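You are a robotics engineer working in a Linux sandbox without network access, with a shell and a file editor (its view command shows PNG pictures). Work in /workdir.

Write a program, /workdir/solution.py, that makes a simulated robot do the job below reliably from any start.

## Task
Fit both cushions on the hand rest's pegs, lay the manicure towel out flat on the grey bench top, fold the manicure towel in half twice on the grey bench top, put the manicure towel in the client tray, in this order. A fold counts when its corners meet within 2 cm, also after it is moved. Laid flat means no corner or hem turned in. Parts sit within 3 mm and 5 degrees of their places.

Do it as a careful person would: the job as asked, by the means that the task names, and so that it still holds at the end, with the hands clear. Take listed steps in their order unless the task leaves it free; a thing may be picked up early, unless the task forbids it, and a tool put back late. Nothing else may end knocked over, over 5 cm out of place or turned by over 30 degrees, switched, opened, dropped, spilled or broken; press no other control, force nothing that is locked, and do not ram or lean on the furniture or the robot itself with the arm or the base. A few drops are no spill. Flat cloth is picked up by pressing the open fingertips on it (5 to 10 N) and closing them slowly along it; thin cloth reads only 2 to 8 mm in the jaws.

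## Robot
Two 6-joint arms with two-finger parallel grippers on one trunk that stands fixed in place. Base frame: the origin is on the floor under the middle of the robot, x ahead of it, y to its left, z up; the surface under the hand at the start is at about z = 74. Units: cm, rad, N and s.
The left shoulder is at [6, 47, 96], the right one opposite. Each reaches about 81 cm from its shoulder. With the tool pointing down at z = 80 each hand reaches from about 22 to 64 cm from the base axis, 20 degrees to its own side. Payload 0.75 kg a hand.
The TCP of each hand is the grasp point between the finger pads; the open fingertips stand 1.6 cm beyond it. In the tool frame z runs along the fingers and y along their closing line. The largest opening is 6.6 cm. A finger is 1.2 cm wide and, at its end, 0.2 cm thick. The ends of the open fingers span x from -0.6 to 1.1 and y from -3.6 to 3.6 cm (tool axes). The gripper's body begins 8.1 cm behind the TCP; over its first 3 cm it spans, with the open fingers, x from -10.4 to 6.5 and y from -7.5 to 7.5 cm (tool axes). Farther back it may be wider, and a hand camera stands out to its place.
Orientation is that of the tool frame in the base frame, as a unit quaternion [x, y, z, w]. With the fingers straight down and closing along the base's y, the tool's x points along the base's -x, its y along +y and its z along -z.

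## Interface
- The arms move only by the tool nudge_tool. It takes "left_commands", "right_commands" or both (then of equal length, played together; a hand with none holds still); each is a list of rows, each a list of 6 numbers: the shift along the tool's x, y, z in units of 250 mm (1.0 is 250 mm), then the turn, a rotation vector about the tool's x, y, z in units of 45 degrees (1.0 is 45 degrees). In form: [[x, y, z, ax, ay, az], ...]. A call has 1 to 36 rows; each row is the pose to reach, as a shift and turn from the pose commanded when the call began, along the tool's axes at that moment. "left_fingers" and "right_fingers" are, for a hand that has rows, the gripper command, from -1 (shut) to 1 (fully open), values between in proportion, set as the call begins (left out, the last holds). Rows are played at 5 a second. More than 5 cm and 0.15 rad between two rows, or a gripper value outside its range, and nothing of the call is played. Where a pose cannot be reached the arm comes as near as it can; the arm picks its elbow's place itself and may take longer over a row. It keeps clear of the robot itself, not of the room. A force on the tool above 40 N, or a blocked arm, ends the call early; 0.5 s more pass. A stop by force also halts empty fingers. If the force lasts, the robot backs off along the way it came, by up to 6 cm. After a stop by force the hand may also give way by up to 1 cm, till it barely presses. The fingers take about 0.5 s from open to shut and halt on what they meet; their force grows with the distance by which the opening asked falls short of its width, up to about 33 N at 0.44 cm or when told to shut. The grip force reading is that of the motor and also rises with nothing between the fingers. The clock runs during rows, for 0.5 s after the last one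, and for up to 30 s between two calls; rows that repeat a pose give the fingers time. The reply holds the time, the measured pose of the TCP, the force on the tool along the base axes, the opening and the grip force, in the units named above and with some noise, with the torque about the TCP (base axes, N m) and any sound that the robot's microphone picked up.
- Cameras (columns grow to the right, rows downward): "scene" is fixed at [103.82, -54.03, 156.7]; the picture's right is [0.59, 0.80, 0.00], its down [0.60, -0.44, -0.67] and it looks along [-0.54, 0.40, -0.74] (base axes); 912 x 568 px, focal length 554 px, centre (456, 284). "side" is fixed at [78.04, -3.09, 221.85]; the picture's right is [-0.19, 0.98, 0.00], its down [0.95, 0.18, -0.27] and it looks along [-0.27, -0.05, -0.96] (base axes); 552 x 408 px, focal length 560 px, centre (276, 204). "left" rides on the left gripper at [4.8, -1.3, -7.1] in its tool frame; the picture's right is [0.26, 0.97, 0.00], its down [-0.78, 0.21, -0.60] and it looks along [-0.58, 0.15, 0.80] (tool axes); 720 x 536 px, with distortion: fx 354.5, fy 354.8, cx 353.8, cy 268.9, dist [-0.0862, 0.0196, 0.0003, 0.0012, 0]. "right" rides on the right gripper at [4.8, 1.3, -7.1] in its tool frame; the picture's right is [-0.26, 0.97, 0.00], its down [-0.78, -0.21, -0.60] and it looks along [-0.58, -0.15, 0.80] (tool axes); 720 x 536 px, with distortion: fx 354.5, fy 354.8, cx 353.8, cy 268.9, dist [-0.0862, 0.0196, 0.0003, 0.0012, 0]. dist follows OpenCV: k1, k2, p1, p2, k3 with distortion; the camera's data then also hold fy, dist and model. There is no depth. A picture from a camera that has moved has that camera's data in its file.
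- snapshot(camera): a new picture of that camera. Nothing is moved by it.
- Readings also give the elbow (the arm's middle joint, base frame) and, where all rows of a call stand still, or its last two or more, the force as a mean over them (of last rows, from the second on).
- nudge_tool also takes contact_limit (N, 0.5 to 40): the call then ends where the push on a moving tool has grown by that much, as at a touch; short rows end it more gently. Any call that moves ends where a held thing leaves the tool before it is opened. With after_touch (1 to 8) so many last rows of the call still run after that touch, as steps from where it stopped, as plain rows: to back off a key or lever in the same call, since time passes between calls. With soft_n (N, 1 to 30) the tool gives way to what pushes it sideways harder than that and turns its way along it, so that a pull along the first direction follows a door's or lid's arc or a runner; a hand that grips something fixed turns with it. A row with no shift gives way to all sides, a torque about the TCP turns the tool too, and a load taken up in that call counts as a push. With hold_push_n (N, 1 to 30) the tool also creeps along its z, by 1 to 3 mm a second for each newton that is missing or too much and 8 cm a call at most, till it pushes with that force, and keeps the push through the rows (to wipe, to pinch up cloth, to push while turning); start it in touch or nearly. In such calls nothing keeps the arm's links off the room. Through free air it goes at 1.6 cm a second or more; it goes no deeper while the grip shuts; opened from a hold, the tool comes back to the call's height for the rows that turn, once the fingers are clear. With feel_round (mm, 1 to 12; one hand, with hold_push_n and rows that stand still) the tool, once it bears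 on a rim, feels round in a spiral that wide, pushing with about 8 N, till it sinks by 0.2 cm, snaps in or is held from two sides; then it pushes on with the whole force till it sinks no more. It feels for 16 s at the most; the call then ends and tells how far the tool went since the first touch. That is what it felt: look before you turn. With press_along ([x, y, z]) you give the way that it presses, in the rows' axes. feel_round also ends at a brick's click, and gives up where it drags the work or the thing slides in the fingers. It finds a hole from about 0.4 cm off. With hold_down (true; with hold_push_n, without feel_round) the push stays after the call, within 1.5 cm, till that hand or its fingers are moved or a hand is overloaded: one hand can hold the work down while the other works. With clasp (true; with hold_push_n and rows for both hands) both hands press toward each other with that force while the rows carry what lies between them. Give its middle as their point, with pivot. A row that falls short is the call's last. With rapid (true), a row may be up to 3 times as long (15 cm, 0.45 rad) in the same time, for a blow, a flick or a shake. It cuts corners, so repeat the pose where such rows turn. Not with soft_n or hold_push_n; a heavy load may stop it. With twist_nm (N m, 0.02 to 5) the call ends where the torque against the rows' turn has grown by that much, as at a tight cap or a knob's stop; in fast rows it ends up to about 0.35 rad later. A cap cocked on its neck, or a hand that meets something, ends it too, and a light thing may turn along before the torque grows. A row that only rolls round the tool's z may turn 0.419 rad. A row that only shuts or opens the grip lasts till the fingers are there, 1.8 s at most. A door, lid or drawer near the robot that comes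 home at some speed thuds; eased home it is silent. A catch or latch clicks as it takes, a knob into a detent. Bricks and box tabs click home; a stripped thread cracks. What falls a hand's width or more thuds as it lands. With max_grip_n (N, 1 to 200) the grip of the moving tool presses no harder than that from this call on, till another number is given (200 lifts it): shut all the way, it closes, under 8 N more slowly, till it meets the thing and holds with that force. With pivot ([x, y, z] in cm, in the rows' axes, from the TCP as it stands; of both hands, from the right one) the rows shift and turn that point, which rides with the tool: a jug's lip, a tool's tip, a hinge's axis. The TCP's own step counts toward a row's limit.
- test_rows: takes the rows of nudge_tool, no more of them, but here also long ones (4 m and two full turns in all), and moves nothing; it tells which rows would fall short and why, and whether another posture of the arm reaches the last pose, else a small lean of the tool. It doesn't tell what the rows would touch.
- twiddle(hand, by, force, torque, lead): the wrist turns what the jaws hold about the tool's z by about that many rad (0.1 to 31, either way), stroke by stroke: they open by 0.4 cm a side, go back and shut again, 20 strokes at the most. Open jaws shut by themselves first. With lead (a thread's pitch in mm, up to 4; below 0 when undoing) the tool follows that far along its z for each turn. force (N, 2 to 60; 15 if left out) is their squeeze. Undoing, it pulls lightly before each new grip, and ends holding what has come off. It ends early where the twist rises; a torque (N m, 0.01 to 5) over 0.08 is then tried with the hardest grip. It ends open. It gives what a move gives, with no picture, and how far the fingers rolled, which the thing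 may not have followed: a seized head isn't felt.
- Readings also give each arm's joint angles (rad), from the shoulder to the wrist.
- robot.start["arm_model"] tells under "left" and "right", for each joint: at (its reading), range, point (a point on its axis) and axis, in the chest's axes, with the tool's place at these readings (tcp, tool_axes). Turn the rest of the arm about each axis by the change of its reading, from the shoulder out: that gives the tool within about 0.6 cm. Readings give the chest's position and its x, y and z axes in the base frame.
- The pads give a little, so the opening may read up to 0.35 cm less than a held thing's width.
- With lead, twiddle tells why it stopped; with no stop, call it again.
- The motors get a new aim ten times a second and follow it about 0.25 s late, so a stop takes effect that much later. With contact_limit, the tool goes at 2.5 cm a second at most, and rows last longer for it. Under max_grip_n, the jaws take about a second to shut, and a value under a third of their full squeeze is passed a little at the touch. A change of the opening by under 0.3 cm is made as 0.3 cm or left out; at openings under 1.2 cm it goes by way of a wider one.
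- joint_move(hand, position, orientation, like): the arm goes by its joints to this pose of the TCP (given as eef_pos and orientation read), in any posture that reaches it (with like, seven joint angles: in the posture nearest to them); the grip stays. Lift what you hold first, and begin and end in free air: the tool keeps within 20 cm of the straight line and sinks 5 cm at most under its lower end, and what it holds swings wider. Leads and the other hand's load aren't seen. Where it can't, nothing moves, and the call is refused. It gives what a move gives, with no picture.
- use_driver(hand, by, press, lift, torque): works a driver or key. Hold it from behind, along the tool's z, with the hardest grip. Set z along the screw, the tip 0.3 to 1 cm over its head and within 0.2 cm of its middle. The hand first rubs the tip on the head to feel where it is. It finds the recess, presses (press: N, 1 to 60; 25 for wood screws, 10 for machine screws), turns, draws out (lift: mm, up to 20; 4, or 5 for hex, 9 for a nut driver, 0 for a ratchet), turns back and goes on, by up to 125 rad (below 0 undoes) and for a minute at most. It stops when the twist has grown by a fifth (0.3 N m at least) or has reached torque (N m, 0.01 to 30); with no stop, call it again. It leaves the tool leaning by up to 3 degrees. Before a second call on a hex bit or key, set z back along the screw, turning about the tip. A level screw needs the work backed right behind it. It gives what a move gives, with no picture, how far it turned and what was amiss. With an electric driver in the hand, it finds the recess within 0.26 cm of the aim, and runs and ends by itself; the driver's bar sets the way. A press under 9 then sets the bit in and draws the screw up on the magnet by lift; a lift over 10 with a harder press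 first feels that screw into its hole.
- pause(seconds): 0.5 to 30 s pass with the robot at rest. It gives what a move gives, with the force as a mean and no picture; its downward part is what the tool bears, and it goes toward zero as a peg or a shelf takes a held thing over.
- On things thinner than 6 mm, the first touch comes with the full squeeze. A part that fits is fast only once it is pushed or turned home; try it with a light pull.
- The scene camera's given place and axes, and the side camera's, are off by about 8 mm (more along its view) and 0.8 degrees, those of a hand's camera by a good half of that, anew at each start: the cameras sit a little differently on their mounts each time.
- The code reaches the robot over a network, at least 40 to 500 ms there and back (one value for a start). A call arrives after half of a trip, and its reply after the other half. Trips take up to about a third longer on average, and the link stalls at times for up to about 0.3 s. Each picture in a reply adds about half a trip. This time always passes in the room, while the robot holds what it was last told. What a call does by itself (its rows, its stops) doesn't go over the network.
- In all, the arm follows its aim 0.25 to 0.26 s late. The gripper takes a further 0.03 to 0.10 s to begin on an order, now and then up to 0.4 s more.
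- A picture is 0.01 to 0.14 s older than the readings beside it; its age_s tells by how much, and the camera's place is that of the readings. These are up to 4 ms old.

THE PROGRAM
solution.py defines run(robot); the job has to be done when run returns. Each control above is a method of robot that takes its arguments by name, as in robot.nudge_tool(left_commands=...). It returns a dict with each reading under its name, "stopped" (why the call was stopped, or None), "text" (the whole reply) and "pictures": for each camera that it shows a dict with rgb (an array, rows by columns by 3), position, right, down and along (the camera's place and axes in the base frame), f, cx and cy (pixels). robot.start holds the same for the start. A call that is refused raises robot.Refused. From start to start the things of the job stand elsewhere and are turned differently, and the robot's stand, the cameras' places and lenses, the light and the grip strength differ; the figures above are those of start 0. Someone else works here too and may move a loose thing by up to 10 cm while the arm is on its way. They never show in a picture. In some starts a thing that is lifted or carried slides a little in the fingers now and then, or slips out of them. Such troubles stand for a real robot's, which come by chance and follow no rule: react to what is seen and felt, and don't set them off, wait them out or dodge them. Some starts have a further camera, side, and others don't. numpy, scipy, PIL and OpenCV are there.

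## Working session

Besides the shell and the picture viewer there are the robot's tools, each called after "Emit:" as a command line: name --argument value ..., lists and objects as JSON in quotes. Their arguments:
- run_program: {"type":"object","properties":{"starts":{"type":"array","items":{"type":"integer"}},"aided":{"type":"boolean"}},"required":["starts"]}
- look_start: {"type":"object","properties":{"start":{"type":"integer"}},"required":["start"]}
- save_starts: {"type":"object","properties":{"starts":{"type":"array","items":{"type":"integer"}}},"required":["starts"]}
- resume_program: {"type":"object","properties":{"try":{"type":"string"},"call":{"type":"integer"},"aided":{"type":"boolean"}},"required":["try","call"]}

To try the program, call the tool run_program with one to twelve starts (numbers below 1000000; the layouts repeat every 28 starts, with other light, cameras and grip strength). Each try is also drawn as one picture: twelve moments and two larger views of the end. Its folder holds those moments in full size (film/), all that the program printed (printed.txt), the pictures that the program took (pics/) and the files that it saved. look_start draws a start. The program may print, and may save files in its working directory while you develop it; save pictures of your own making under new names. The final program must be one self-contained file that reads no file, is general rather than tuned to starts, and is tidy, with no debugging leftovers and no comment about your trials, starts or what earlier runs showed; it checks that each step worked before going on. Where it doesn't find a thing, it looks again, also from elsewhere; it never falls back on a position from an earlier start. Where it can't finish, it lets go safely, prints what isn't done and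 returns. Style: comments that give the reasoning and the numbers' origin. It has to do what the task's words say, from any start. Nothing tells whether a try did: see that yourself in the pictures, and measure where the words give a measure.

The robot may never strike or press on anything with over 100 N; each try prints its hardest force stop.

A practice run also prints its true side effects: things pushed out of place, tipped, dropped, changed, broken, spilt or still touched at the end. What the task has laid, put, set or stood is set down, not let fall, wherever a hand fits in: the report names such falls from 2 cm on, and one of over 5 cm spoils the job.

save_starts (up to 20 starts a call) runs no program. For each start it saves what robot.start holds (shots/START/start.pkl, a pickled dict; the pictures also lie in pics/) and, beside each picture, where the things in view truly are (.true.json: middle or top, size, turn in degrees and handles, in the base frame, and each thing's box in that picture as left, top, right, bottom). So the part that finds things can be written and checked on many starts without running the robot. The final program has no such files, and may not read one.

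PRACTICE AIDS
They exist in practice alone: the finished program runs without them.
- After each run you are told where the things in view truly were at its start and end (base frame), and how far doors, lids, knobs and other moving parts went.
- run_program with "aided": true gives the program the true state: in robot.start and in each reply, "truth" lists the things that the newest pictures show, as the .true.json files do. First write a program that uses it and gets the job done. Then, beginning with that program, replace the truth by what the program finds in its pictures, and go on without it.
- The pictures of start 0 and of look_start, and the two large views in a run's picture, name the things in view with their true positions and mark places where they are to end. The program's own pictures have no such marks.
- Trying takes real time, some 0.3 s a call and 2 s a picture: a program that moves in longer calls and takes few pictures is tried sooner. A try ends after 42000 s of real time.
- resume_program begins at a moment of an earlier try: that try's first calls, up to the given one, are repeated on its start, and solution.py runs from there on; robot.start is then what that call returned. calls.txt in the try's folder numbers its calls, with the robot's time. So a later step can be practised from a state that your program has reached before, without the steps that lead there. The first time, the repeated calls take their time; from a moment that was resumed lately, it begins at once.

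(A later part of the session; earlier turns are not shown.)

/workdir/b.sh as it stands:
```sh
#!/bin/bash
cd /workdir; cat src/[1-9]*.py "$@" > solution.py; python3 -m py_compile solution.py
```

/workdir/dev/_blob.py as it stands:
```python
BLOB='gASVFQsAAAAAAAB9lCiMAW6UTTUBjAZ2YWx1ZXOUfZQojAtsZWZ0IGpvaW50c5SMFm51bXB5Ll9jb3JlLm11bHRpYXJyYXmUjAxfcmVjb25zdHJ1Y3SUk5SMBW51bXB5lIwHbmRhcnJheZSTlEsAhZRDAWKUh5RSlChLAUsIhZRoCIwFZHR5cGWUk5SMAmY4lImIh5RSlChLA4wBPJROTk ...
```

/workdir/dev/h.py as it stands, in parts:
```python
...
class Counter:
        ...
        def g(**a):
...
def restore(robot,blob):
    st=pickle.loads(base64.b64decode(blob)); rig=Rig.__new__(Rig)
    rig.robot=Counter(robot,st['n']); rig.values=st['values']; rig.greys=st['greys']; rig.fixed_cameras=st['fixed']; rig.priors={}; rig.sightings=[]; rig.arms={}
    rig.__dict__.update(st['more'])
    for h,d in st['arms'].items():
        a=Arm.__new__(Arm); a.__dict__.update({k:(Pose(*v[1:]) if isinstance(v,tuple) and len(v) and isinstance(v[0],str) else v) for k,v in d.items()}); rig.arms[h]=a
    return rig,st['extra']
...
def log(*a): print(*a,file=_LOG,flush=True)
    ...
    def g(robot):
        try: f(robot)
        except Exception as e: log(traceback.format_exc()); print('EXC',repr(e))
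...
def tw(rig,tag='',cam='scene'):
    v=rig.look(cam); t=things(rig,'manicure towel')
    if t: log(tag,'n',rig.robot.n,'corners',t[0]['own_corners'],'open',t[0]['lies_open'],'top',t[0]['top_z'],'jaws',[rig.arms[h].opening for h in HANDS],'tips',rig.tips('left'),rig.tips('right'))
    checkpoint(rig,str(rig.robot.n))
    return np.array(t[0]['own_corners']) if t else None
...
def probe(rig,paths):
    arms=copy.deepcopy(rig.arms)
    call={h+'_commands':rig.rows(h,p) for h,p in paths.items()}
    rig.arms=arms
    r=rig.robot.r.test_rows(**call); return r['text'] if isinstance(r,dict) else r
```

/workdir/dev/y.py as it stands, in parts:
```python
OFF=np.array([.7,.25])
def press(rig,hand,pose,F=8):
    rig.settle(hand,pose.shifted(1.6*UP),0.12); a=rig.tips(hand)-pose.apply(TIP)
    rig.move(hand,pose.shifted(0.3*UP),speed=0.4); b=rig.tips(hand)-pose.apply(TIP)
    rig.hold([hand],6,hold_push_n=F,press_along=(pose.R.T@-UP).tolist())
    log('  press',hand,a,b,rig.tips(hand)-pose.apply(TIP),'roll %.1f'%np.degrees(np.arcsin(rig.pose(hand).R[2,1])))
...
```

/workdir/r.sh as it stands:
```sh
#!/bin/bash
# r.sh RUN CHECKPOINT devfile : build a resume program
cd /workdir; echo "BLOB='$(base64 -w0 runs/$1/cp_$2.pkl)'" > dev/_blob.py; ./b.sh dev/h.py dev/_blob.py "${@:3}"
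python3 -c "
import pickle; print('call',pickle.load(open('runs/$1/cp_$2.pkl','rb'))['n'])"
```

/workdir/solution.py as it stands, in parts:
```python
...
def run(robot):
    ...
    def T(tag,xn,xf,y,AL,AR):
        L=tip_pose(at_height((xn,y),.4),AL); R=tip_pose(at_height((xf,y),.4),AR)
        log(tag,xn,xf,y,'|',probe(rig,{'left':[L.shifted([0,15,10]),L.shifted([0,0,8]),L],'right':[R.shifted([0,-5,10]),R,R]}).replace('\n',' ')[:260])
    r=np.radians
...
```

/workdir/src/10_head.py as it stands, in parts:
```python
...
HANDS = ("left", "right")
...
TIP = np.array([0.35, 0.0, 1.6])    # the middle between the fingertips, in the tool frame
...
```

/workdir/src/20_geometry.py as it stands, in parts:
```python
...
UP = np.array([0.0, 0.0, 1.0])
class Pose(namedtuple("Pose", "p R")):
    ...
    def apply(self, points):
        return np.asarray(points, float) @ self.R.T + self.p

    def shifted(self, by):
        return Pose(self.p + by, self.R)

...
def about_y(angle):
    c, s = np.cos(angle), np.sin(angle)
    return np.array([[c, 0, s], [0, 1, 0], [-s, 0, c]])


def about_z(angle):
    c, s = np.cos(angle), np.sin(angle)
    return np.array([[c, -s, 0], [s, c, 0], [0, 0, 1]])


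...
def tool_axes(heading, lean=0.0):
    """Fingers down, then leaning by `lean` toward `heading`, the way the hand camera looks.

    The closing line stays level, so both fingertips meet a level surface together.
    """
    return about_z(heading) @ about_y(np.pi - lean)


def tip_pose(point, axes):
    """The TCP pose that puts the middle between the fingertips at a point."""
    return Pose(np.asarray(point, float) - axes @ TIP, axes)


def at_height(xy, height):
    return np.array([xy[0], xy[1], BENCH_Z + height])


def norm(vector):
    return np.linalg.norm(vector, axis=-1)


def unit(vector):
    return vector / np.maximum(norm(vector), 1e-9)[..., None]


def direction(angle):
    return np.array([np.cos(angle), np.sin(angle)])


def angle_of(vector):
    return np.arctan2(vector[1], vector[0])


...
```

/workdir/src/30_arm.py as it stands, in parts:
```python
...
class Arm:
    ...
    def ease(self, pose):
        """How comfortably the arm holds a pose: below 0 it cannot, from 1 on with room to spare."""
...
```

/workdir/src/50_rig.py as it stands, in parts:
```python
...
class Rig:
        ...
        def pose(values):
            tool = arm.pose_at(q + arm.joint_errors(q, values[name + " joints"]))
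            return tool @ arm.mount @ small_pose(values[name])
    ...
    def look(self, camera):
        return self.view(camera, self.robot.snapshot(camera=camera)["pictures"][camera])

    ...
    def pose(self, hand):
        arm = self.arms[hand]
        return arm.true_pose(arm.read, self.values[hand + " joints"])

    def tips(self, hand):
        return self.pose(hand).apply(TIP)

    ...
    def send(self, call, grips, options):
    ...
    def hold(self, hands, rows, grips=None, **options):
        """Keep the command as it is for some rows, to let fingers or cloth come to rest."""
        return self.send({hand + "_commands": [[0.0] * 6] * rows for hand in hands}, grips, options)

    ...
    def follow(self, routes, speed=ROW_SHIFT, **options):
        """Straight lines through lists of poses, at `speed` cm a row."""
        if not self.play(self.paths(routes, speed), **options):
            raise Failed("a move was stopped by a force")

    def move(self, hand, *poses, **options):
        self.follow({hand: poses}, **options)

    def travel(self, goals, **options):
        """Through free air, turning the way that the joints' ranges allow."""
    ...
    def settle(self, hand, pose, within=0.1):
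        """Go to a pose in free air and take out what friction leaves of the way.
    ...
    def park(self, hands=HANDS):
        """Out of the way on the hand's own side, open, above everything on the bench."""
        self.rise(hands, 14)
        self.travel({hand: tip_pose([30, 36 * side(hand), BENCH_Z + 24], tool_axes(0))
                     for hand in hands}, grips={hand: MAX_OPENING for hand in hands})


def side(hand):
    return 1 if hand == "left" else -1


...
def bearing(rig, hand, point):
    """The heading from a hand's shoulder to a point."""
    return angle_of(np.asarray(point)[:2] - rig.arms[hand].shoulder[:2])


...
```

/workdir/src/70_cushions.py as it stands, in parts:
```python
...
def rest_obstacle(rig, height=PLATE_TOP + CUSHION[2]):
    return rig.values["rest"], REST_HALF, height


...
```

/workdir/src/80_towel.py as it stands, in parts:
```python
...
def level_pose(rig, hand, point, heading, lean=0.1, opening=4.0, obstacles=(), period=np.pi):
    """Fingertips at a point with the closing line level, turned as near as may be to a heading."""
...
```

```bash
cd /workdir; R=$(ls runs | tail -1); cut -c1-300 runs/$R/log.txt
```

```text
b33 31.8 42.6 -4.6 | left hand would fall short: row 2 (row 2: the arm would meet the other arm; short by 0.4 cm and 0.0 rad; another posture of the arm reaches the last pose)
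b33 alone 31.8 60 -4.6 | every row is in reach
b45 31.8 42.6 -4.6 | left hand would fall short: row 3 (row 3: the arm would meet the robot's body; short by 0.4 cm and 0.0 rad; another posture of the arm reaches the last pose)
bb0 31.8 42.6 -4 | left hand would fall short: row 1, 2, 3 (row 1: joint 6 at its end (1 is at the shoulder); short by 9.0 cm and 0.977 rad; another posture of the arm reaches the last pose)
bb5 31.8 42.6 -4 | left hand would fall short: row 1, 2, 3 (row 1: joint 6 at its end (1 is at the shoulder); short by 9.2 cm and 0.995 rad; another posture of the arm reaches the last pose)
bb10 31.8 42.6 -4 | left hand would fall short: row 1, 2, 3 (row 1: joint 6 at its end (1 is at the shoulder); short by 9.6 cm and 1.03 rad; another posture of the arm reaches the last pose)
bb15 31.8 42.6 -4 | left hand would fall short: row 1, 2, 3 (row 1: joint 6 at its end (1 is at the shoulder); short by 9.9 cm and 1.082 rad; no clear posture reaches the last pose from here; it does with the tool turned by [-0.192, 0.175, -0.052] rad about the base axes)
bb10 30 41 -4 | left hand would fall short: row 1, 2, 3 (row 1: joint 6 at its end (1 is at the shoulder); short by 9.7 cm and 1.047 rad; no clear posture reaches the last pose from here; it does with the tool turned by [-0.192, 0.175, -0.035] rad about the base axes)
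bb20 30 41 -4 | left hand would fall short: row 1, 2, 3 (row 1: joint 6 at its end (1 is at the shoulder); short by 10.4 cm and 1.134 rad; no clear posture reaches the last pose from here; it does with the tool turned by [-0.017, 0.262, 0.0] rad about the base axes)
bb10 28 39 -4 | left hand would fall short: row 1, 2, 3 (row 1: joint 6 at its end (1 is at the shoulder); short by 10.1 cm and 1.1 rad; no clear posture reaches the last pose from here; it does with the tool turned by [-0.192, 0.175, -0.035] rad about the base axes)
bb20 28 39 -4 | left hand would fall short: row 1, 2, 3 (row 1: joint 6 at its end (1 is at the shoulder); short by 10.7 cm and 1.169 rad; no clear posture reaches the last pose from here; it does with the tool turned by [-0.017, 0.262, 0.0] rad about the base axes)
bb10 26 37 -4 | left hand would fall short: row 1, 2, 3 (row 1: joint 6 at its end (1 is at the shoulder); short by 10.4 cm and 1.134 rad; no clear posture reaches the last pose from here; it does with the tool turned by [-0.192, 0.175, -0.035] rad about the base axes)
bb20 26 37 -4 | left hand would fall short: row 1, 2, 3 (row 1: joint 6 at its end (1 is at the shoulder); short by 11.1 cm and 1.187 rad; no clear posture reaches the last pose from here; it does with the tool turned by [-0.017, 0.262, 0.0] rad about the base axes)
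bb10 24 35 -4 | left hand would fall short: row 1, 2, 3 (row 1: joint 6 at its end (1 is at the shoulder); short by 10.8 cm and 1.152 rad; no clear posture reaches the last pose from here; it does with the tool turned by [-0.192, 0.175, -0.035] rad about the base axes)
bb20 24 35 -4 | left hand would fall short: row 1, 2, 3 (row 1: joint 6 at its end (1 is at the shoulder); short by 11.6 cm and 1.222 rad; no clear posture reaches the last pose from here; it does with the tool turned by [-0.017, 0.262, 0.0] rad about the base axes)
near 23 every row is in reach
near 21 left hand would fall short: row 2 (row 2: the arm would meet the robot's body; short by 1.0 cm and 0.0 rad; no clear posture reaches the last pose from here; it does with the tool turned by [-0.017, 0
near 19 left hand would fall short: row 2 (row 2: the arm would meet the robot's body; short by 1.3 cm and 0.0 rad; no clear posture reaches the last pose from here; it does with the tool turned by [-0.017, 0
near 17 left hand would fall short: row 2 (row 2: the arm would meet the robot's body; short by 1.3 cm and 0.0 rad; no clear posture reaches the last pose from here; it does with the tool turned by [-0.017, 0
```

```bash
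cd /workdir; cat > dev/t12.py <<'E'
@guarded
def run(robot):
    rig,_=restore(robot,BLOB); r=np.radians
    def T(xn,xf,y,ln,lf=0,swap=False):
        L=tip_pose(at_height((xn,y),.4),tool_axes(np.pi,-r(ln))); R=tip_pose(at_height((xf,y),.4),tool_axes(0,-r(lf)))
        M=tip_pose(at_height((33,18),15),tool_axes(-np.pi/2))
        log(ln,lf,xn,xf,y,'%.1f'%rig.arms['left'].ease(L),'|',probe(rig,{'left':[M,L.shifted([0,15,4]),L],'right':[R.shifted([0,-5,10]),R,R]}).replace('\n',' ')[:130])
    for ln in (0,5,10,15,20): T(32,43,-2,ln)
    for ln in (0,5,10,15): T(32,44,-2,ln)
    T(32,43,-2,10,10); T(32,43,-2,5,5)
    for xn in (30,28,26,24):
        for ln in (10,20): T(xn,xn+12,-2,ln)
    for x in (23,22):
      for t in (0,15):
        P={h:tip_pose(at_height((x,-4+side(h)*18.5),9),about_y(r(t))@tool_axes(-side(h)*np.pi/2)) for h in HANDS}
        log('near',x,t,probe(rig,{h:[P[h].shifted([10,0,10]),P[h]] for h in HANDS}).replace('\n',' ')[:120])
E
./r.sh 037_start5 309 dev/y.py dev/t12.py
```

```text
call 309
```

Emit:
resume_program --try "037_start5" --call 309 --aided true

```text
start 5: the program ran to its end; ended at 475 s after 23 calls; force stops 0; side effects: none; picture: runs/039_start5/film.png
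truly, at the start (base frame, cm): cushion middle [39.5, 39.2, 75.8], turned 127.0 degrees; cushion middle [43.4, 11.7, 75.8], turned -27.0 degrees; manicure towel middle [51.1, -9.8, 76.1], its own corners [[51.1, 1.2, 74.1], [40.4, -8.0, 74.5], [57.4, -20.4, 74.1], [57.5, -4.6, 75.6]], 27% lying open; grey bench top top [58.0, -10.0, 74.0], turned -90.0 degrees; tray top [44.2, -34.8, 74.4], turned -88.0 degrees; hand rest middle [54.0, 24.5, 77.1], turned -90.0 degrees; client tray middle [44.2, -34.8, 75.1], turned -88.0 degrees
truly, at the end (base frame, cm): cushion middle [54.2, 28.9, 80.8], turned -90.0 degrees; cushion middle [54.2, 20.0, 80.8], turned -90.0 degrees; manicure towel middle [38.2, -5.1, 74.3], its own corners [[44.6, 14.6, 74.4], [41.4, -22.7, 74.1], [43.0, -25.6, 74.6], [44.7, 14.0, 74.5]], 49% lying open; grey bench top top [58.0, -10.0, 74.0], turned -90.0 degrees; tray top [45.2, -38.5, 74.4], turned -84.0 degrees; client tray middle [45.2, -38.5, 75.1], turned -84.0 degrees; hand rest middle [54.2, 24.5, 77.1], turned -90.0 degrees
```

```bash
cd /workdir; R=$(ls runs | tail -1); cut -c1-300 runs/$R/log.txt
```

```text
0 0 32 43 -2 0.6 | left hand would fall short: row 2, 3 (row 2: joint 6 at its end (1 is at the shoulder); short by 2.6 cm and 1.047 rad; another pos
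5 0 32 43 -2 0.7 | left hand would fall short: row 2, 3 (row 2: joint 6 at its end (1 is at the shoulder); short by 2.8 cm and 1.082 rad; another pos
10 0 32 43 -2 0.8 | left hand would fall short: row 2, 3 (row 2: joint 6 at its end (1 is at the shoulder); short by 2.9 cm and 1.134 rad; another pos
15 0 32 43 -2 0.9 | left hand would fall short: row 2, 3 (row 2: joint 6 at its end (1 is at the shoulder); short by 3.1 cm and 1.187 rad; no clear po
20 0 32 43 -2 1.0 | left hand would fall short: row 2, 3 (row 2: joint 6 at its end (1 is at the shoulder); short by 3.3 cm and 1.274 rad; no clear po
0 0 32 44 -2 0.6 | left hand would fall short: row 2, 3 (row 2: joint 6 at its end (1 is at the shoulder); short by 2.6 cm and 1.047 rad; another pos
5 0 32 44 -2 0.7 | left hand would fall short: row 2, 3 (row 2: joint 6 at its end (1 is at the shoulder); short by 2.8 cm and 1.082 rad; another pos
10 0 32 44 -2 0.8 | left hand would fall short: row 2, 3 (row 2: joint 6 at its end (1 is at the shoulder); short by 2.9 cm and 1.134 rad; another pos
15 0 32 44 -2 0.9 | left hand would fall short: row 2, 3 (row 2: joint 6 at its end (1 is at the shoulder); short by 3.1 cm and 1.187 rad; no clear po
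10 10 32 43 -2 0.8 | left hand would fall short: row 2, 3 (row 2: joint 6 at its end (1 is at the shoulder); short by 2.9 cm and 1.134 rad; another pos
5 5 32 43 -2 0.7 | left hand would fall short: row 2, 3 (row 2: joint 6 at its end (1 is at the shoulder); short by 2.8 cm and 1.082 rad; another pos
10 0 30 42 -2 1.0 | left hand would fall short: row 2, 3 (row 2: joint 6 at its end (1 is at the shoulder); short by 3.1 cm and 1.169 rad; no clear po
20 0 30 42 -2 1.1 | left hand would fall short: row 2, 3 (row 2: joint 6 at its end (1 is at the shoulder); short by 3.5 cm and 1.326 rad; no clear po
10 0 28 40 -2 1.1 | left hand would fall short: row 2, 3 (row 2: joint 6 at its end (1 is at the shoulder); short by 3.4 cm and 1.204 rad; no clear po
20 0 28 40 -2 1.2 | left hand would fall short: row 2, 3 (row 2: joint 6 at its end (1 is at the shoulder); short by 3.9 cm and 1.344 rad; no clear po
10 0 26 38 -2 1.2 | left hand would fall short: row 2, 3 (row 2: joint 6 at its end (1 is at the shoulder); short by 3.8 cm and 1.239 rad; no clear po
20 0 26 38 -2 1.2 | left hand would fall short: row 2, 3 (row 2: joint 6 at its end (1 is at the shoulder); short by 4.3 cm and 1.414 rad; no clear po
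10 0 24 36 -2 1.3 | left hand would fall short: row 2, 3 (row 2: joint 6 at its end (1 is at the shoulder); short by 4.2 cm and 1.274 rad; no clear po
20 0 24 36 -2 1.3 | left hand would fall short: row 2, 3 (row 2: joint 6 at its end (1 is at the shoulder); short by 4.8 cm and 1.449 rad; no clear po
near 23 0 every row is in reach
near 23 15 every row is in reach
near 22 0 every row is in reach
near 22 15 every row is in reach
```

```bash
cd /workdir; python3 - <<'E'
s=open('dev/t12.py').read()
s=s.replace("    def T(","    rig.travel({'left':tip_pose(at_height((33,18),15),tool_axes(-2.3))})\n    def T(").replace("[M,L.shifted","[L.shifted").replace("[R.shifted([0,-5,10]),R,R]","[R,R]")
s=s[:s.index("    for x in (23,22)")]
open('dev/t12.py','w').write(s)
E
./r.sh 037_start5 309 dev/y.py dev/t12.py
```

```text
call 309
```

Emit:
resume_program --try "037_start5" --call 309 --aided true

```text
start 5: the program ran to its end; ended at 480 s after 20 calls; force stops 0; side effects: none; picture: runs/040_start5/film.png
truly, at the start (base frame, cm): cushion middle [39.5, 39.2, 75.8], turned 127.0 degrees; cushion middle [43.4, 11.7, 75.8], turned -27.0 degrees; manicure towel middle [51.1, -9.8, 76.1], its own corners [[51.1, 1.2, 74.1], [40.4, -8.0, 74.5], [57.4, -20.4, 74.1], [57.5, -4.6, 75.6]], 27% lying open; grey bench top top [58.0, -10.0, 74.0], turned -90.0 degrees; tray top [44.2, -34.8, 74.4], turned -88.0 degrees; hand rest middle [54.0, 24.5, 77.1], turned -90.0 degrees; client tray middle [44.2, -34.8, 75.1], turned -88.0 degrees
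truly, at the end (base frame, cm): cushion middle [54.2, 28.9, 80.8], turned -90.0 degrees; cushion middle [54.2, 20.0, 80.8], turned -90.0 degrees; manicure towel middle [38.2, -5.1, 74.3], its own corners [[44.6, 14.6, 74.4], [41.4, -22.7, 74.1], [43.0, -25.6, 74.6], [44.7, 14.0, 74.5]], 49% lying open; grey bench top top [58.0, -10.0, 74.0], turned -90.0 degrees; tray top [45.2, -38.5, 74.4], turned -84.0 degrees; hand rest middle [54.2, 24.5, 77.1], turned -90.0 degrees; client tray middle [45.2, -38.5, 75.1], turned -84.0 degrees
```

```bash
cd /workdir; R=$(ls runs | tail -1); cut -c1-130 runs/$R/log.txt
```

```text
0 0 32 43 -2 0.6 | every row is in reach
5 0 32 43 -2 0.7 | every row is in reach
10 0 32 43 -2 0.8 | every row is in reach
15 0 32 43 -2 0.9 | every row is in reach
20 0 32 43 -2 1.0 | left hand would fall short: row 2 (row 2: the arm would meet the robot's body; short by 7.5 cm and 0.0 rad; no
0 0 32 44 -2 0.6 | every row is in reach
5 0 32 44 -2 0.7 | every row is in reach
10 0 32 44 -2 0.8 | every row is in reach
15 0 32 44 -2 0.9 | every row is in reach
10 10 32 43 -2 0.8 | right hand would fall short: row 1, 2 (row 1: joint 2 at its end (1 is at the shoulder); short by 1.1 cm and 
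5 5 32 43 -2 0.7 | every row is in reach
10 0 30 42 -2 1.0 | every row is in reach
20 0 30 42 -2 1.1 | left hand would fall short: row 2 (row 2: the arm would meet the robot's body; short by 9.3 cm and 0.0 rad; no
10 0 28 40 -2 1.1 | every row is in reach
20 0 28 40 -2 1.2 | left hand would fall short: row 2 (row 2: the arm would meet the robot's body; short by 9.5 cm and 0.0 rad; no
10 0 26 38 -2 1.2 | every row is in reach
20 0 26 38 -2 1.2 | left hand would fall short: row 2 (row 2: the arm would meet the robot's body; short by 9.6 cm and 0.0 rad; no
10 0 24 36 -2 1.3 | every row is in reach
20 0 24 36 -2 1.3 | left hand would fall short: row 2 (row 2: the arm would meet the robot's body; short by 9.7 cm and 0.0 rad; no
```

```bash
cd /workdir; cat >> dev/y.py <<'E'
def roll_of(rig,h): return np.arcsin(rig.pose(h).R[2,1])
def rock(rig,h,by,F=8,rows=3):
    R=rig.pose(h).R; axis=R.T@unit(np.cross(R[:,1],UP))
    rig.send({h+'_commands':[[0,0,0]+list(axis*by/(np.pi/4))]*rows},None,dict(hold_push_n=F,press_along=(R.T@-UP).tolist(),pivot=TIP.tolist()))
    return roll_of(rig,h),rig.tips(h)[2]-74
E
cat > dev/t12.py <<'E'
@guarded
def run(robot):
    rig,_=restore(robot,BLOB); c=tw(rig,'start')[:,:2]+OFF
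    pts={'left':np.array([c[3,0]-13.9,c[3,1]-1.7]),'right':np.array([c[2,0]-13.9,c[2,1]+1.7])}; op=5
    P={h:tip_pose(at_height(pts[h],0),tool_axes(-side(h)*np.pi/2)) for h in HANDS}
    rig.travel({h:P[h].shifted(5*UP) for h in HANDS},grips={h:op for h in HANDS},max_grip_n=33)
    for h in HANDS:
        press(rig,h,P[h])
        for by in (1.5,1.5,1.5,1.5,-3,-1.5,-1.5,-1.5,-1.5,-1.5,-1.5,3,1.5,1.5):
            r,z=rock(rig,h,np.radians(by)); log(h,by,'roll %.2f z %.3f'%(np.degrees(r),z),rig.tips(h)[:2],rig.arms[h].force,np.array(rig.robot.last[h+'_ft_torque']))
    tw(rig,'rocked')
E
./r.sh 037_start5 281 dev/y.py dev/t12.py
```

```text
call 281
```

Emit:
resume_program --try "037_start5" --call 281 --aided true

```text
start 5: the program ran to its end; ended at 474 s after 38 calls; force stops 0; side effects: tw towel is still touched; picture: runs/041_start5/film.png
truly, at the start (base frame, cm): cushion middle [39.5, 39.2, 75.8], turned 127.0 degrees; cushion middle [43.4, 11.7, 75.8], turned -27.0 degrees; manicure towel middle [51.1, -9.8, 76.1], its own corners [[51.1, 1.2, 74.1], [40.4, -8.0, 74.5], [57.4, -20.4, 74.1], [57.5, -4.6, 75.6]], 27% lying open; grey bench top top [58.0, -10.0, 74.0], turned -90.0 degrees; tray top [44.2, -34.8, 74.4], turned -88.0 degrees; hand rest middle [54.0, 24.5, 77.1], turned -90.0 degrees; client tray middle [44.2, -34.8, 75.1], turned -88.0 degrees
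truly, at the end (base frame, cm): cushion middle [54.2, 28.9, 80.8], turned -90.0 degrees; cushion middle [54.2, 20.0, 80.8], turned -90.0 degrees; manicure towel middle [43.9, -6.3, 74.2], its own corners [[30.1, 12.9, 74.9], [30.9, -25.3, 74.9], [57.6, -26.1, 74.8], [57.2, 13.1, 74.2]], 98% lying open; grey bench top top [58.0, -10.0, 74.0], turned -90.0 degrees; tray top [45.2, -38.5, 74.4], turned -84.0 degrees; client tray middle [45.2, -38.5, 75.1], turned -84.0 degrees; hand rest middle [54.2, 24.5, 77.1], turned -90.0 degrees
```

```bash
cd /workdir; R=$(ls runs | tail -1); cut -c1-150 runs/$R/log.txt
```

```text
start n 282 corners [[30.0, 12.8, 74.9], [30.1, -25.0, 74.7], [57.4, -26.1, 74.7], [57.3, 13.3, 74.2]] open 0.98 top 75.1 jaws [0.0, 0.0] tips [31.71 
  press left [0.05 0.02 1.46] [-0.11 -0.05  0.49] [ 0.04 -0.2   0.32] roll 0.5
left 1.5 roll 1.97 z 0.385 [44.22 11.6 ] [ 5.9 -5.7 11.8] [0.23 0.62 0.06]
left 1.5 roll 2.93 z 0.428 [44.23 11.59] [ 7.2 -7.1 14.8] [ 0.25  0.73 -0.03]
left 1.5 roll 4.71 z 0.523 [44.24 11.6 ] [ 8.7 -7.7 12.3] [0.26 0.67 0.02]
left 1.5 roll 6.25 z 0.618 [44.22 11.6 ] [ 6.9 -7.6 13.6] [0.24 0.69 0.03]
left -3 roll 3.66 z 0.499 [44.   11.68] [-10.4   9.6  10.4] [-0.13 -0.01 -0.06]
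left -1.5 roll 1.97 z 0.425 [44.02 11.68] [-9.1  8.8 12.3] [-0.13  0.02  0.  ]
left -1.5 roll 0.28 z 0.322 [43.96 11.66] [-8.   7.9 11. ] [0.14 0.31 0.05]
left -1.5 roll -0.94 z 0.351 [44.01 11.59] [-11.6   9.5  10.6] [-0.18 -0.43  0.07]
left -1.5 roll -2.31 z 0.401 [44.04 11.6 ] [-7.7  6.9 11.8] [-0.06 -0.49  0.05]
left -1.5 roll -3.92 z 0.502 [44.03 11.56] [-10.5   9.1  12.2] [-0.06 -0.51  0.06]
left -1.5 roll -4.97 z 0.553 [44.02 11.56] [-11.2   9.5  10.8] [-0.12 -0.49  0.03]
left 3 roll -2.55 z 0.421 [44.23 11.47] [ 9.9 -9.1 12.1] [ 0.25 -0.09  0.01]
left 1.5 roll -1.26 z 0.361 [44.22 11.49] [ 9.4 -9.7 11.7] [ 0.28 -0.06  0.05]
left 1.5 roll -0.04 z 0.322 [44.23 11.48] [ 8.8 -7.3 13.7] [0.25 0.38 0.03]
  press right [0.01 0.04 1.8 ] [-0.03  0.04  0.41] [0.26 0.2  0.4 ] roll -0.4
right 1.5 roll 0.39 z 0.398 [ 44.58 -23.83] [-9.9 -6.2 12.6] [-0.1  -0.3   0.01]
right 1.5 roll 1.69 z 0.442 [ 44.66 -23.75] [-12.4  -7.9  13.5] [-0.01 -0.58 -0.02]
right 1.5 roll 3.31 z 0.528 [ 44.68 -23.73] [-11.9  -6.6  14.1] [ 0.02 -0.58 -0.02]
right 1.5 roll 4.69 z 0.585 [ 44.67 -23.74] [-10.9  -6.   11.7] [ 0.02 -0.58 -0.05]
right -3 roll 2.18 z 0.474 [ 44.88 -23.64] [ 6.7  4.  14.1] [-0.17 -0.15 -0.11]
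right -1.5 roll 0.64 z 0.388 [ 44.89 -23.67] [ 8.5  4.5 13.1] [-0.27  0.01 -0.12]
right -1.5 roll -0.84 z 0.395 [ 44.93 -23.67] [ 9.5  5.7 14.7] [-0.27  0.83  0.  ]
right -1.5 roll -2.45 z 0.480 [ 44.91 -23.68] [ 8.9  5.6 14.6] [-0.26  0.79 -0.1 ]
right -1.5 roll -4.08 z 0.568 [ 44.9 -23.7] [ 8.2  5.7 13.8] [-0.23  0.78 -0.06]
right -1.5 roll -5.37 z 0.607 [ 44.93 -23.68] [ 8.4  4.8 15.1] [-0.31  0.82 -0.02]
right -1.5 roll -6.99 z 0.696 [ 44.9  -23.69] [ 7.5  4.6 14. ] [-0.3   0.8  -0.13]
right 3 roll -4.00 z 0.558 [ 44.58 -23.8 ] [-10.7  -6.4  12.4] [0.01 0.03 0.06]
right 1.5 roll -2.38 z 0.491 [ 44.57 -23.79] [-6.6 -4.6 12.5] [-0.09  0.3   0.01]
right 1.5 roll -1.25 z 0.433 [ 44.6  -23.78] [-10.9  -7.4  13.1] [0.01 0.02 0.04]
rocked n 319 corners [[30.1, 12.9, 74.9], [30.9, -25.3, 74.9], [57.6, -26.1, 74.8], [57.2, 13.1, 74.2]] open 0.98 top 75.1 jaws [4.99, 4.97] tips [44.
```

```bash
cd /workdir; cat > dev/y.py <<'E'
OFF=np.array([.7,.25])
def roll_of(rig,h): return np.arcsin(rig.pose(h).R[2,1])
def rock(rig,h,by,F=8,rows=2):
    R=rig.pose(h).R; axis=R.T@unit(np.cross(R[:,1],UP))
    rig.send({h+'_commands':[[0,0,0]+list(axis*by/(np.pi/4))]*rows},None,dict(hold_push_n=F,press_along=(R.T@-UP).tolist(),pivot=TIP.tolist()))
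    return roll_of(rig,h),rig.tips(h)[2]-74
def press(rig,hand,pose,F=8):
    rig.settle(hand,pose.shifted(1.6*UP),0.12); a=rig.tips(hand)-pose.apply(TIP)
    rig.move(hand,pose.shifted(0.3*UP),speed=0.4); b=rig.tips(hand)-pose.apply(TIP)
    r,z=rock(rig,hand,0,rows=6); c=rig.tips(hand)-pose.apply(TIP)
    r1,z1=rock(rig,hand,.04-r); r2,z2=rock(rig,hand,-.045-r1); r=r2
    level=(r1+r2)/2+(z2-z1)/(rig.arms[hand].opening+.7); k=0
    while abs(level-r)>.005 and k<4: r,z=rock(rig,hand,level-r); k+=1
    log('  press',hand,b,c,rig.tips(hand)-pose.apply(TIP),'level %.1f roll %.1f'%(np.degrees(level),np.degrees(r)),k)
def shut(rig,hands,soft=6):
    rig.hold(hands,14,{h:0 for h in hands},max_grip_n=soft); a=[rig.arms[h].opening for h in hands]
    rig.hold(hands,4,{h:0 for h in hands},max_grip_n=33); log('  shut',a,[rig.arms[h].opening for h in hands],np.degrees([roll_of(rig,h) for h in hands]))
def pair(rig,grips,xy,height,yaw,tilt=0):
    out={}
    for h,(along,axes) in grips.items():
        arm=rig.arms[h]; point=at_height(np.array(xy)+along*direction(yaw+np.pi/2),height)
        poses=[tip_pose(point,about_z(yaw)@about_y(-t)@axes) for t in np.radians(sorted(np.arange(-66,67,3),key=lambda t:abs(t-tilt)))]
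        out[h]=next((p for p in poses if arm.ease(p)>0.3),max(poses,key=arm.ease))
    return out
def run_two(rig,goals,speed=2):
    rig.follow({h:[g[h] for g in goals] for h in HANDS},speed=speed)
def span(rig): return norm(rig.tips('left')-rig.tips('right'))
def lay(rig,G,end_xy,yaw,L,ramp=10,end=.6,speed=2.5,top=1.0,tilt=0):
    P=lambda d,hh: pair(rig,G,np.array(end_xy)+d*direction(yaw),hh,yaw,tilt)
    run_two(rig,[P(L-2.5+ramp,L+5)],2); rig.hold(HANDS,3); run_two(rig,[P(L-2.5+ramp,L+top)],1); tw(rig,'start'); log('span',span(rig))
    run_two(rig,[P(L-2.5+ramp/2,L+top/2-1.25),P(L-2.5,L-2.5),P((L-1.5)/2,(L-1)/2),P(1,1.5)],speed); run_two(rig,[P(0,end)],1)
    k=tw(rig,'laid'); log(dist(k),np.degrees([np.arccos(-rig.pose(h).R[2,2]) for h in HANDS]),'span',span(rig))
def let_go(rig,tag):
    rig.hold(HANDS,4,{h:2.5 for h in HANDS})
    rig.follow({h:[rig.pose(h).shifted(-4*rig.pose(h).R[:,2]),rig.pose(h).shifted(-4*rig.pose(h).R[:,2]+[0,8*side(h),10])] for h in HANDS},speed=1.5)
    rig.park(); k=tw(rig,tag); log('DIST',dist(k)); rig.look('side'); return k
def dist(c): return np.array([norm(c[i]-c[j]) for i,j in ((0,3),(1,2),(0,1),(3,2),(0,2),(1,3))])
def pat(rig,h,xy,F=8):
    pose=level_pose(rig,h,at_height(xy,0),bearing(rig,h,xy),0,0,[rest_obstacle(rig)])
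    rig.travel({h:pose.shifted(5*UP)},grips={h:0}); rig.move(h,pose.shifted(.4*UP),speed=.8)
    rig.hold([h],6,hold_push_n=F,press_along=(pose.R.T@-UP).tolist()); rig.move(h,rig.pose(h).shifted(5*UP),speed=1.5)
def hang(rig,P,yaw,height,pull):
    T={h:rig.tips(h)[:2] for h in HANDS}; c=(T['left']+T['right'])/2
    d=norm(P['left'].apply(TIP)-P['right'].apply(TIP))
    grips=lambda d:{h:(side(h)*d/2,about_z(-yaw)@P[h].R) for h in HANDS}
    run_two(rig,[pair(rig,grips(d),c,hh,yaw) for hh in (4,height-1)],1.5); s0=span(rig)
    run_two(rig,[pair(rig,grips(d+pull),c,height,yaw)],.5); rig.hold(HANDS,3)
    k=tw(rig,'hang'); L=rig.tips('left')[2]-k[:,2].mean(); log('L',L,dist(k),'span',d,s0,span(rig))
    return grips(span(rig)),c,L
def fold1(rig,pl,pr,end_xy,op=5,ramp=10,pull=1.2):
    yaw=angle_of(pl-pr)-np.pi/2; pts={'left':pl,'right':pr}
    P={h:level_pose(rig,h,at_height(pts[h],0),yaw-side(h)*np.pi/2,0,op,period=2*np.pi) for h in HANDS}
    rig.travel({h:P[h].shifted(5*UP) for h in HANDS},grips={h:op for h in HANDS},max_grip_n=33)
    for h in HANDS: press(rig,h,P[h])
    tw(rig,'pressed'); shut(rig,HANDS); tw(rig,'pinched')
    G,c,L=hang(rig,P,yaw,18,pull)
    lay(rig,G,end_xy,0,12.2,ramp); return let_go(rig,'fold 1')
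def fold2(rig,pn,pf,op=5,ln=10,pull=.5,tilt=25):
    yaw=angle_of(pf-pn)
    P={'left':tip_pose(at_height(pn,0),tool_axes(yaw+np.pi,-np.radians(ln))),'right':tip_pose(at_height(pf,0),tool_axes(yaw,0))}
    log('ease',np.array([rig.arms[h].ease(P[h]) for h in HANDS]))
    rig.travel({'right':P['right'].shifted(5*UP),'left':P['left'].shifted([0,18,8])},grips={h:op for h in HANDS},max_grip_n=33)
    press(rig,'right',P['right'])
    rig.move('left',P['left'].shifted([-1,0,4]),P['left'].shifted(2*UP),speed=1.5)
    press(rig,'left',P['left']); tw(rig,'pressed')
    shut(rig,HANDS); tw(rig,'pinched')
    G,c,L=hang(rig,P,yaw+np.pi/2,24,pull)
    lay(rig,G,(c[0],-14),np.pi/2,18.4,end=.8,tilt=tilt); return let_go(rig,'fold 2')
E
cat > dev/t11.py <<'E'
@guarded
def run(robot):
    rig,_=restore(robot,BLOB); c=tw(rig,'start')[:,:2]+OFF
    pl=np.array([c[3,0]-13.9,c[3,1]-2]); pr=np.array([c[2,0]-13.9,c[2,1]+2])
    k=fold1(rig,pl,pr,(32.5,-5))[:,:2]+OFF
    far=np.array([np.mean([k[[0,3],0].max(),k[[1,2],0].max()]),(k[:,1].max()+k[:,1].min())/2]); fold2(rig,far+[-12.4,0],far+[-1.3,0])
E
./r.sh 037_start5 281 dev/y.py dev/t11.py
```

```text
call 281
```

Emit:
resume_program --try "037_start5" --call 281 --aided true

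```text
start 5: the program ran to its end; ended at 558 s after 82 calls; force stops 0; side effects: none; picture: runs/042_start5/film.png
truly, at the start (base frame, cm): cushion middle [39.5, 39.2, 75.8], turned 127.0 degrees; cushion middle [43.4, 11.7, 75.8], turned -27.0 degrees; manicure towel middle [51.1, -9.8, 76.1], its own corners [[51.1, 1.2, 74.1], [40.4, -8.0, 74.5], [57.4, -20.4, 74.1], [57.5, -4.6, 75.6]], 27% lying open; grey bench top top [58.0, -10.0, 74.0], turned -90.0 degrees; tray top [44.2, -34.8, 74.4], turned -88.0 degrees; hand rest middle [54.0, 24.5, 77.1], turned -90.0 degrees; client tray middle [44.2, -34.8, 75.1], turned -88.0 degrees
truly, at the end (base frame, cm): cushion middle [54.2, 28.9, 80.8], turned -90.0 degrees; cushion middle [54.2, 20.0, 80.8], turned -90.0 degrees; manicure towel middle [37.0, -5.0, 74.6], its own corners [[38.3, 6.8, 75.1], [38.8, 6.0, 74.1], [44.2, 3.5, 74.1], [45.5, 3.3, 74.3]], 29% lying open; grey bench top top [58.0, -10.0, 74.0], turned -90.0 degrees; tray top [45.2, -38.5, 74.4], turned -84.0 degrees; client tray middle [45.2, -38.5, 75.1], turned -84.0 degrees; hand rest middle [54.2, 24.5, 77.1], turned -90.0 degrees
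```

```bash
cd /workdir; R=$(ls runs | tail -1); cut -c1-200 runs/$R/log.txt; ./crop.sh $R 4 3
```

```text
start n 282 corners [[30.0, 12.8, 74.9], [30.1, -25.0, 74.7], [57.4, -26.1, 74.7], [57.3, 13.3, 74.2]] open 0.98 top 75.1 jaws [0.0, 0.0] tips [31.71 12.01 83.54] [ 31.7  -23.73  84.02]
  press left [ 0.04 -0.25  0.79] [ 0.15 -0.4   0.36] [ 0.27 -0.54  0.33] level 0.1 roll 0.1 3
  press right [-0.08 -0.06  0.41] [0.04 0.03 0.39] [0.19 0.08 0.39] level 0.3 roll 0.1 1
pressed n 304 corners [[30.1, 12.9, 74.9], [30.6, -25.3, 74.8], [57.6, -26.1, 74.8], [57.3, 13.2, 74.2]] open 0.98 top 75.1 jaws [4.99, 4.97] tips [44.37 11.01 74.33] [ 44.39 -23.77  74.39]
  shut [0.92, 0.29] [0.26, 0.24] [0.42 0.13]
pinched n 307 corners [[31.9, 13.3, 74.8], [33.1, -26.0, 75.0], [56.1, -26.3, 74.7], [55.2, 13.3, 74.2]] open 0.88 top 76.0 jaws [0.26, 0.24] tips [44.14 10.92 74.32] [ 44.41 -23.76  74.38]
hang n 311 corners [[42.5, 13.1, 79.9], [42.7, -25.8, 80.5], [46.0, -26.1, 80.1], [43.6, 13.1, 79.6]] open 0.08 top 93.8 jaws [0.26, 0.24] tips [44.13 11.84 92.03] [ 44.1  -24.54  92.3 ]
L 12.005504722911311 [ 1.14  3.34 38.91 39.28 39.36 38.92] span 35.40014124265608 35.92217617764425 36.38354429091271
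start n 315 corners [[50.6, 14.4, 75.0], [50.8, -24.5, 75.7], [54.2, -24.8, 75.3], [51.7, 14.4, 74.8]] open 0.07 top 89.0 jaws [0.26, 0.24] tips [52.24 13.15 87.22] [ 52.48 -23.14  87.63]
span 36.297358382071906
laid n 318 corners [[43.6, 14.9, 74.4], [44.0, -24.4, 74.1], [44.7, -24.7, 74.8], [44.1, 14.8, 74.6]] open 0.48 top 76.0 jaws [0.26, 0.24] tips [32.51 13.11 74.57] [ 32.47 -23.11  74.64]
[ 0.55  1.03 39.3  39.51 39.62 39.2 ] [0.65 0.17] span 36.22357021025724
fold 1 n 322 corners [[44.4, 14.7, 74.4], [44.6, -23.9, 74.1], [45.3, -24.1, 74.8], [44.9, 14.6, 74.6]] open 0.51 top 75.5 jaws [6.6, 6.53] tips [29.82 35.92 98.11] [ 29.87 -35.95  98.04]
DIST [ 0.55  1.01 38.6  38.7  38.81 38.5 ]
ease [0.24 0.  ]
  press right [-0.08  0.16  1.06] [0.18 0.54 0.5 ] [0.39 0.83 0.47] level 0.4 roll 0.1 2
  press left [ 0.06 -0.23  0.59] [ 0.25 -0.56  0.57] [ 0.44 -0.92  0.57] level 0.3 roll 0.4 2
pressed n 344 corners [[43.8, 15.2, 74.4], [44.8, -23.6, 74.1], [45.5, -23.8, 74.7], [44.2, 15.2, 74.6]] open 0.51 top 75.5 jaws [4.99, 4.93] tips [33.84 -5.37 74.57] [44.89 -3.65 74.46]
  shut [0.62, 1.39] [0.62, 1.03] [0.43 0.45]
pinched n 347 corners [[43.3, 13.6, 74.4], [45.5, -21.5, 74.1], [46.3, -21.6, 74.7], [43.7, 13.6, 74.6]] open 0.45 top 76.4 jaws [0.62, 1.03] tips [34.07 -5.15 74.58] [44.86 -3.61 74.46]
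hang n 351 corners [[40.4, -2.5, 78.3], [39.6, -3.6, 78.2], [44.5, -4.8, 79.8], [46.2, -4.0, 81.4]] open 0.07 top 99.7 jaws [0.31, 0.99] tips [33.94 -4.22 98.29] [45.06 -4.18 98.03]
L 18.86356889805326 [6.75 5.29 1.36 2.47 4.93 7.35] span 11.100000000000001 10.970915915692164 11.12471004775882
start n 355 corners [[39.7, 11.8, 74.1], [39.2, 11.3, 74.1], [45.1, 10.2, 75.2], [46.3, 12.0, 76.9]] open 0.07 top 94.9 jaws [0.31, 0.99] tips [33.78 11.82 93.55] [45.18 11.81 93.57]
span 11.398271750164746
laid n 358 corners [[37.2, 5.6, 75.1], [37.8, 4.8, 74.1], [43.5, 2.8, 74.1], [44.4, 3.0, 74.2]] open 0.27 top 77.2 jaws [0.31, 0.99] tips [ 34.12 -14.25  75.21] [ 44.95 -13.94  74.87]
[7.71 6.04 1.41 0.93 6.97 6.84] [35.03 24.4 ] span 10.837773155100772
fold 2 n 362 corners [[38.3, 6.8, 75.1], [38.8, 6.0, 74.1], [44.2, 3.5, 74.1], [45.5, 3.3, 74.3]] open 0.29 top 77.2 jaws [6.6, 6.6] tips [29.84 35.9  98.03] [ 29.98 -36.04  98.54]
DIST [8.05 5.95 1.37 1.33 6.83 7.23]
```

View /workdir/v/a.png

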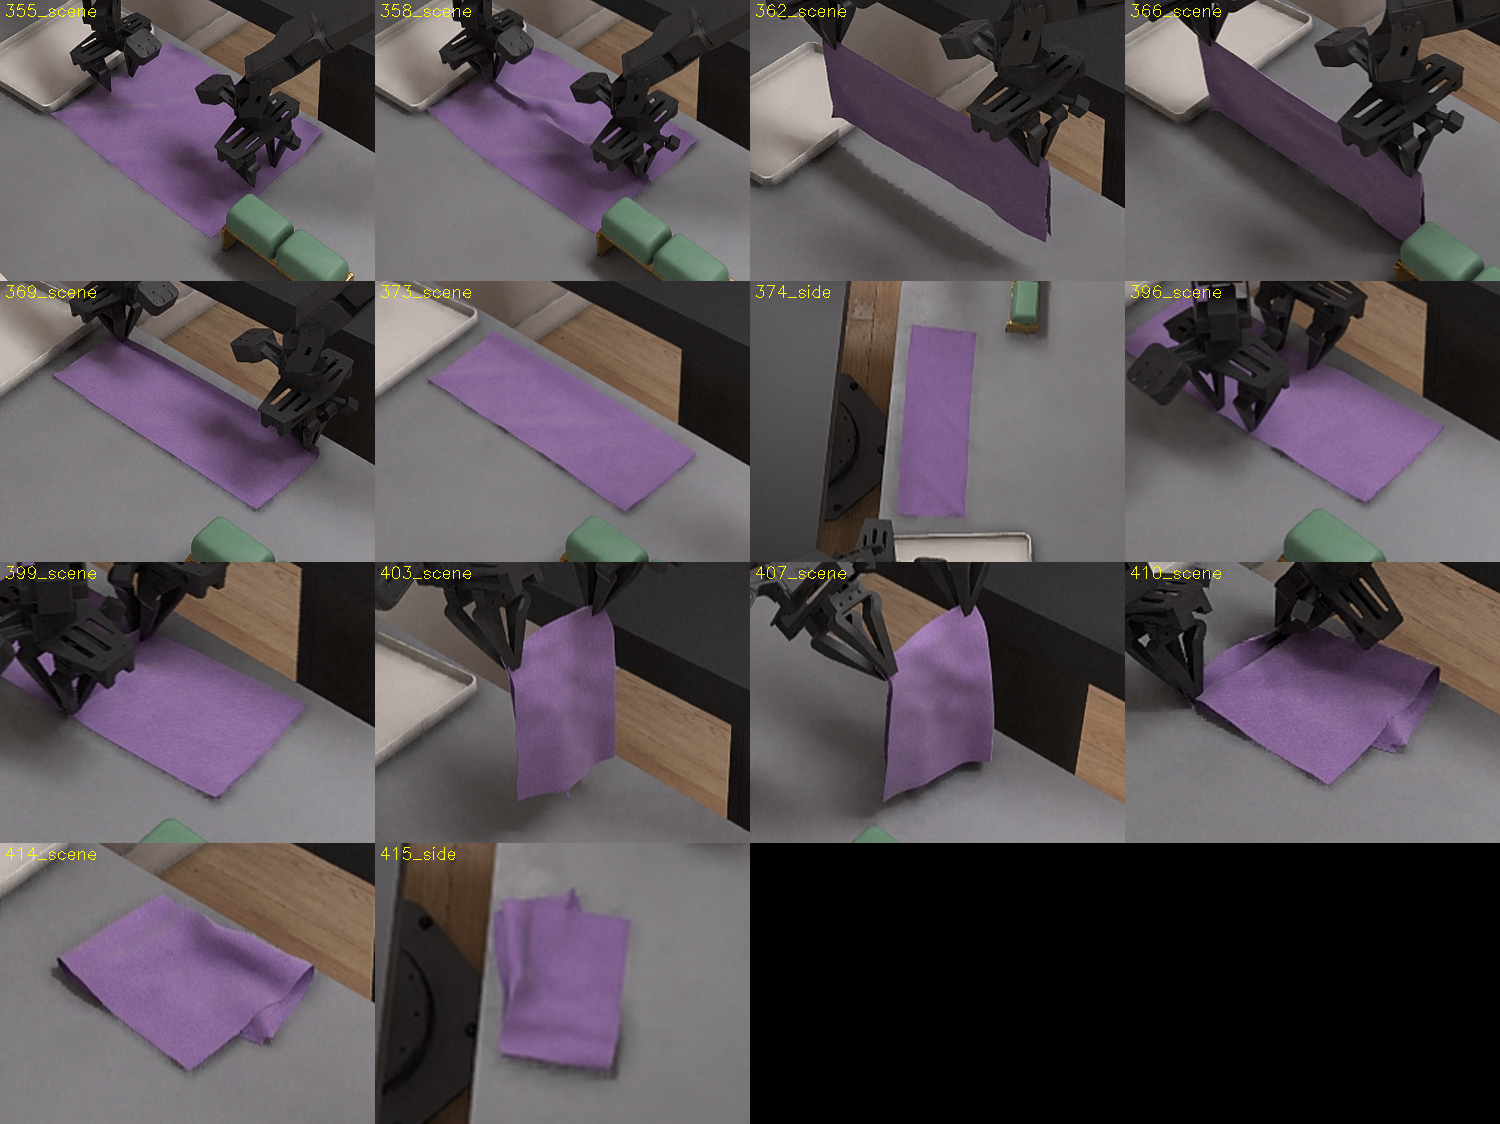

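```bash
cd /workdir; python3 - <<'E'
s=open('dev/y.py').read()
a=s.index('def rock('); b=s.index('def shut(')
s=s[:a]+'''def rock(rig,h,point,by,F=8,rows=2):
    R=rig.pose(h).R; axis=R.T@unit(np.cross(R[:,1],UP)); down=unit(point-rig.arms[h].shoulder)
    way=unit(np.cross(np.cross(UP,down),down)); way*=-np.sign(way[2])
    shift=R.T@((point-rig.tips(h))*[1,1,0])
    rig.send({h+'_commands':[list(shift/25)+list(axis*by/(np.pi/4))]*rows},None,dict(hold_push_n=F,press_along=(R.T@way).tolist(),pivot=TIP.tolist()))
    return roll_of(rig,h),rig.tips(h)[2]-74
def press(rig,hand,pose,F=8):
    pt=pose.apply(TIP); E=lambda: rig.tips(hand)-pt
    rig.settle(hand,pose.shifted(1.6*UP),0.12)
    rig.move(hand,pose.shifted(0.4*UP),speed=0.4); b=E()
    r,z=rock(rig,hand,pt,0,rows=6); c=E(); r0=r
    r1,z1=rock(rig,hand,pt,.035-r); d=E(); r2,z2=rock(rig,hand,pt,-.04-r1); r=r2; e=E()
    level=(r1+r2)/2+(z2-z1)/(rig.arms[hand].opening+.7); k=0
    while abs(level-r)>.005 and k<4: r,z=rock(rig,hand,pt,level-r); k+=1
    log('  press',hand,b,c,d,e,E(),'first %.1f level %.1f roll %.1f'%tuple(np.degrees([r0,level,r])),k,rig.arms[hand].force)
'''+s[b:]
open('dev/y.py','w').write(s)
E
cat > dev/t11.py <<'E'
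@guarded
def run(robot):
    rig,_=restore(robot,BLOB)
    fold2(rig,np.array([33.2,-4.7]),np.array([43.3,-4.7]),op=6,ln=14)
E
./r.sh 042_start5 322 dev/y.py dev/t11.py
```

```text
call 322
```

Emit:
resume_program --try "042_start5" --call 322 --aided true

```text
start 5: the program ran to its end; ended at 557 s after 38 calls; force stops 0; side effects: none; picture: runs/043_start5/film.png
truly, at the start (base frame, cm): cushion middle [39.5, 39.2, 75.8], turned 127.0 degrees; cushion middle [43.4, 11.7, 75.8], turned -27.0 degrees; manicure towel middle [51.1, -9.8, 76.1], its own corners [[51.1, 1.2, 74.1], [40.4, -8.0, 74.5], [57.4, -20.4, 74.1], [57.5, -4.6, 75.6]], 27% lying open; grey bench top top [58.0, -10.0, 74.0], turned -90.0 degrees; tray top [44.2, -34.8, 74.4], turned -88.0 degrees; hand rest middle [54.0, 24.5, 77.1], turned -90.0 degrees; client tray middle [44.2, -34.8, 75.1], turned -88.0 degrees
truly, at the end (base frame, cm): cushion middle [54.2, 28.9, 80.8], turned -90.0 degrees; cushion middle [54.2, 20.0, 80.8], turned -90.0 degrees; manicure towel middle [36.1, -4.7, 74.6], its own corners [[33.2, 7.5, 74.6], [31.2, 6.5, 74.1], [42.8, 4.6, 74.1], [45.7, 3.5, 74.1]], 32% lying open; grey bench top top [58.0, -10.0, 74.0], turned -90.0 degrees; tray top [45.2, -38.5, 74.4], turned -84.0 degrees; client tray middle [45.2, -38.5, 75.1], turned -84.0 degrees; hand rest middle [54.2, 24.5, 77.1], turned -90.0 degrees
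```

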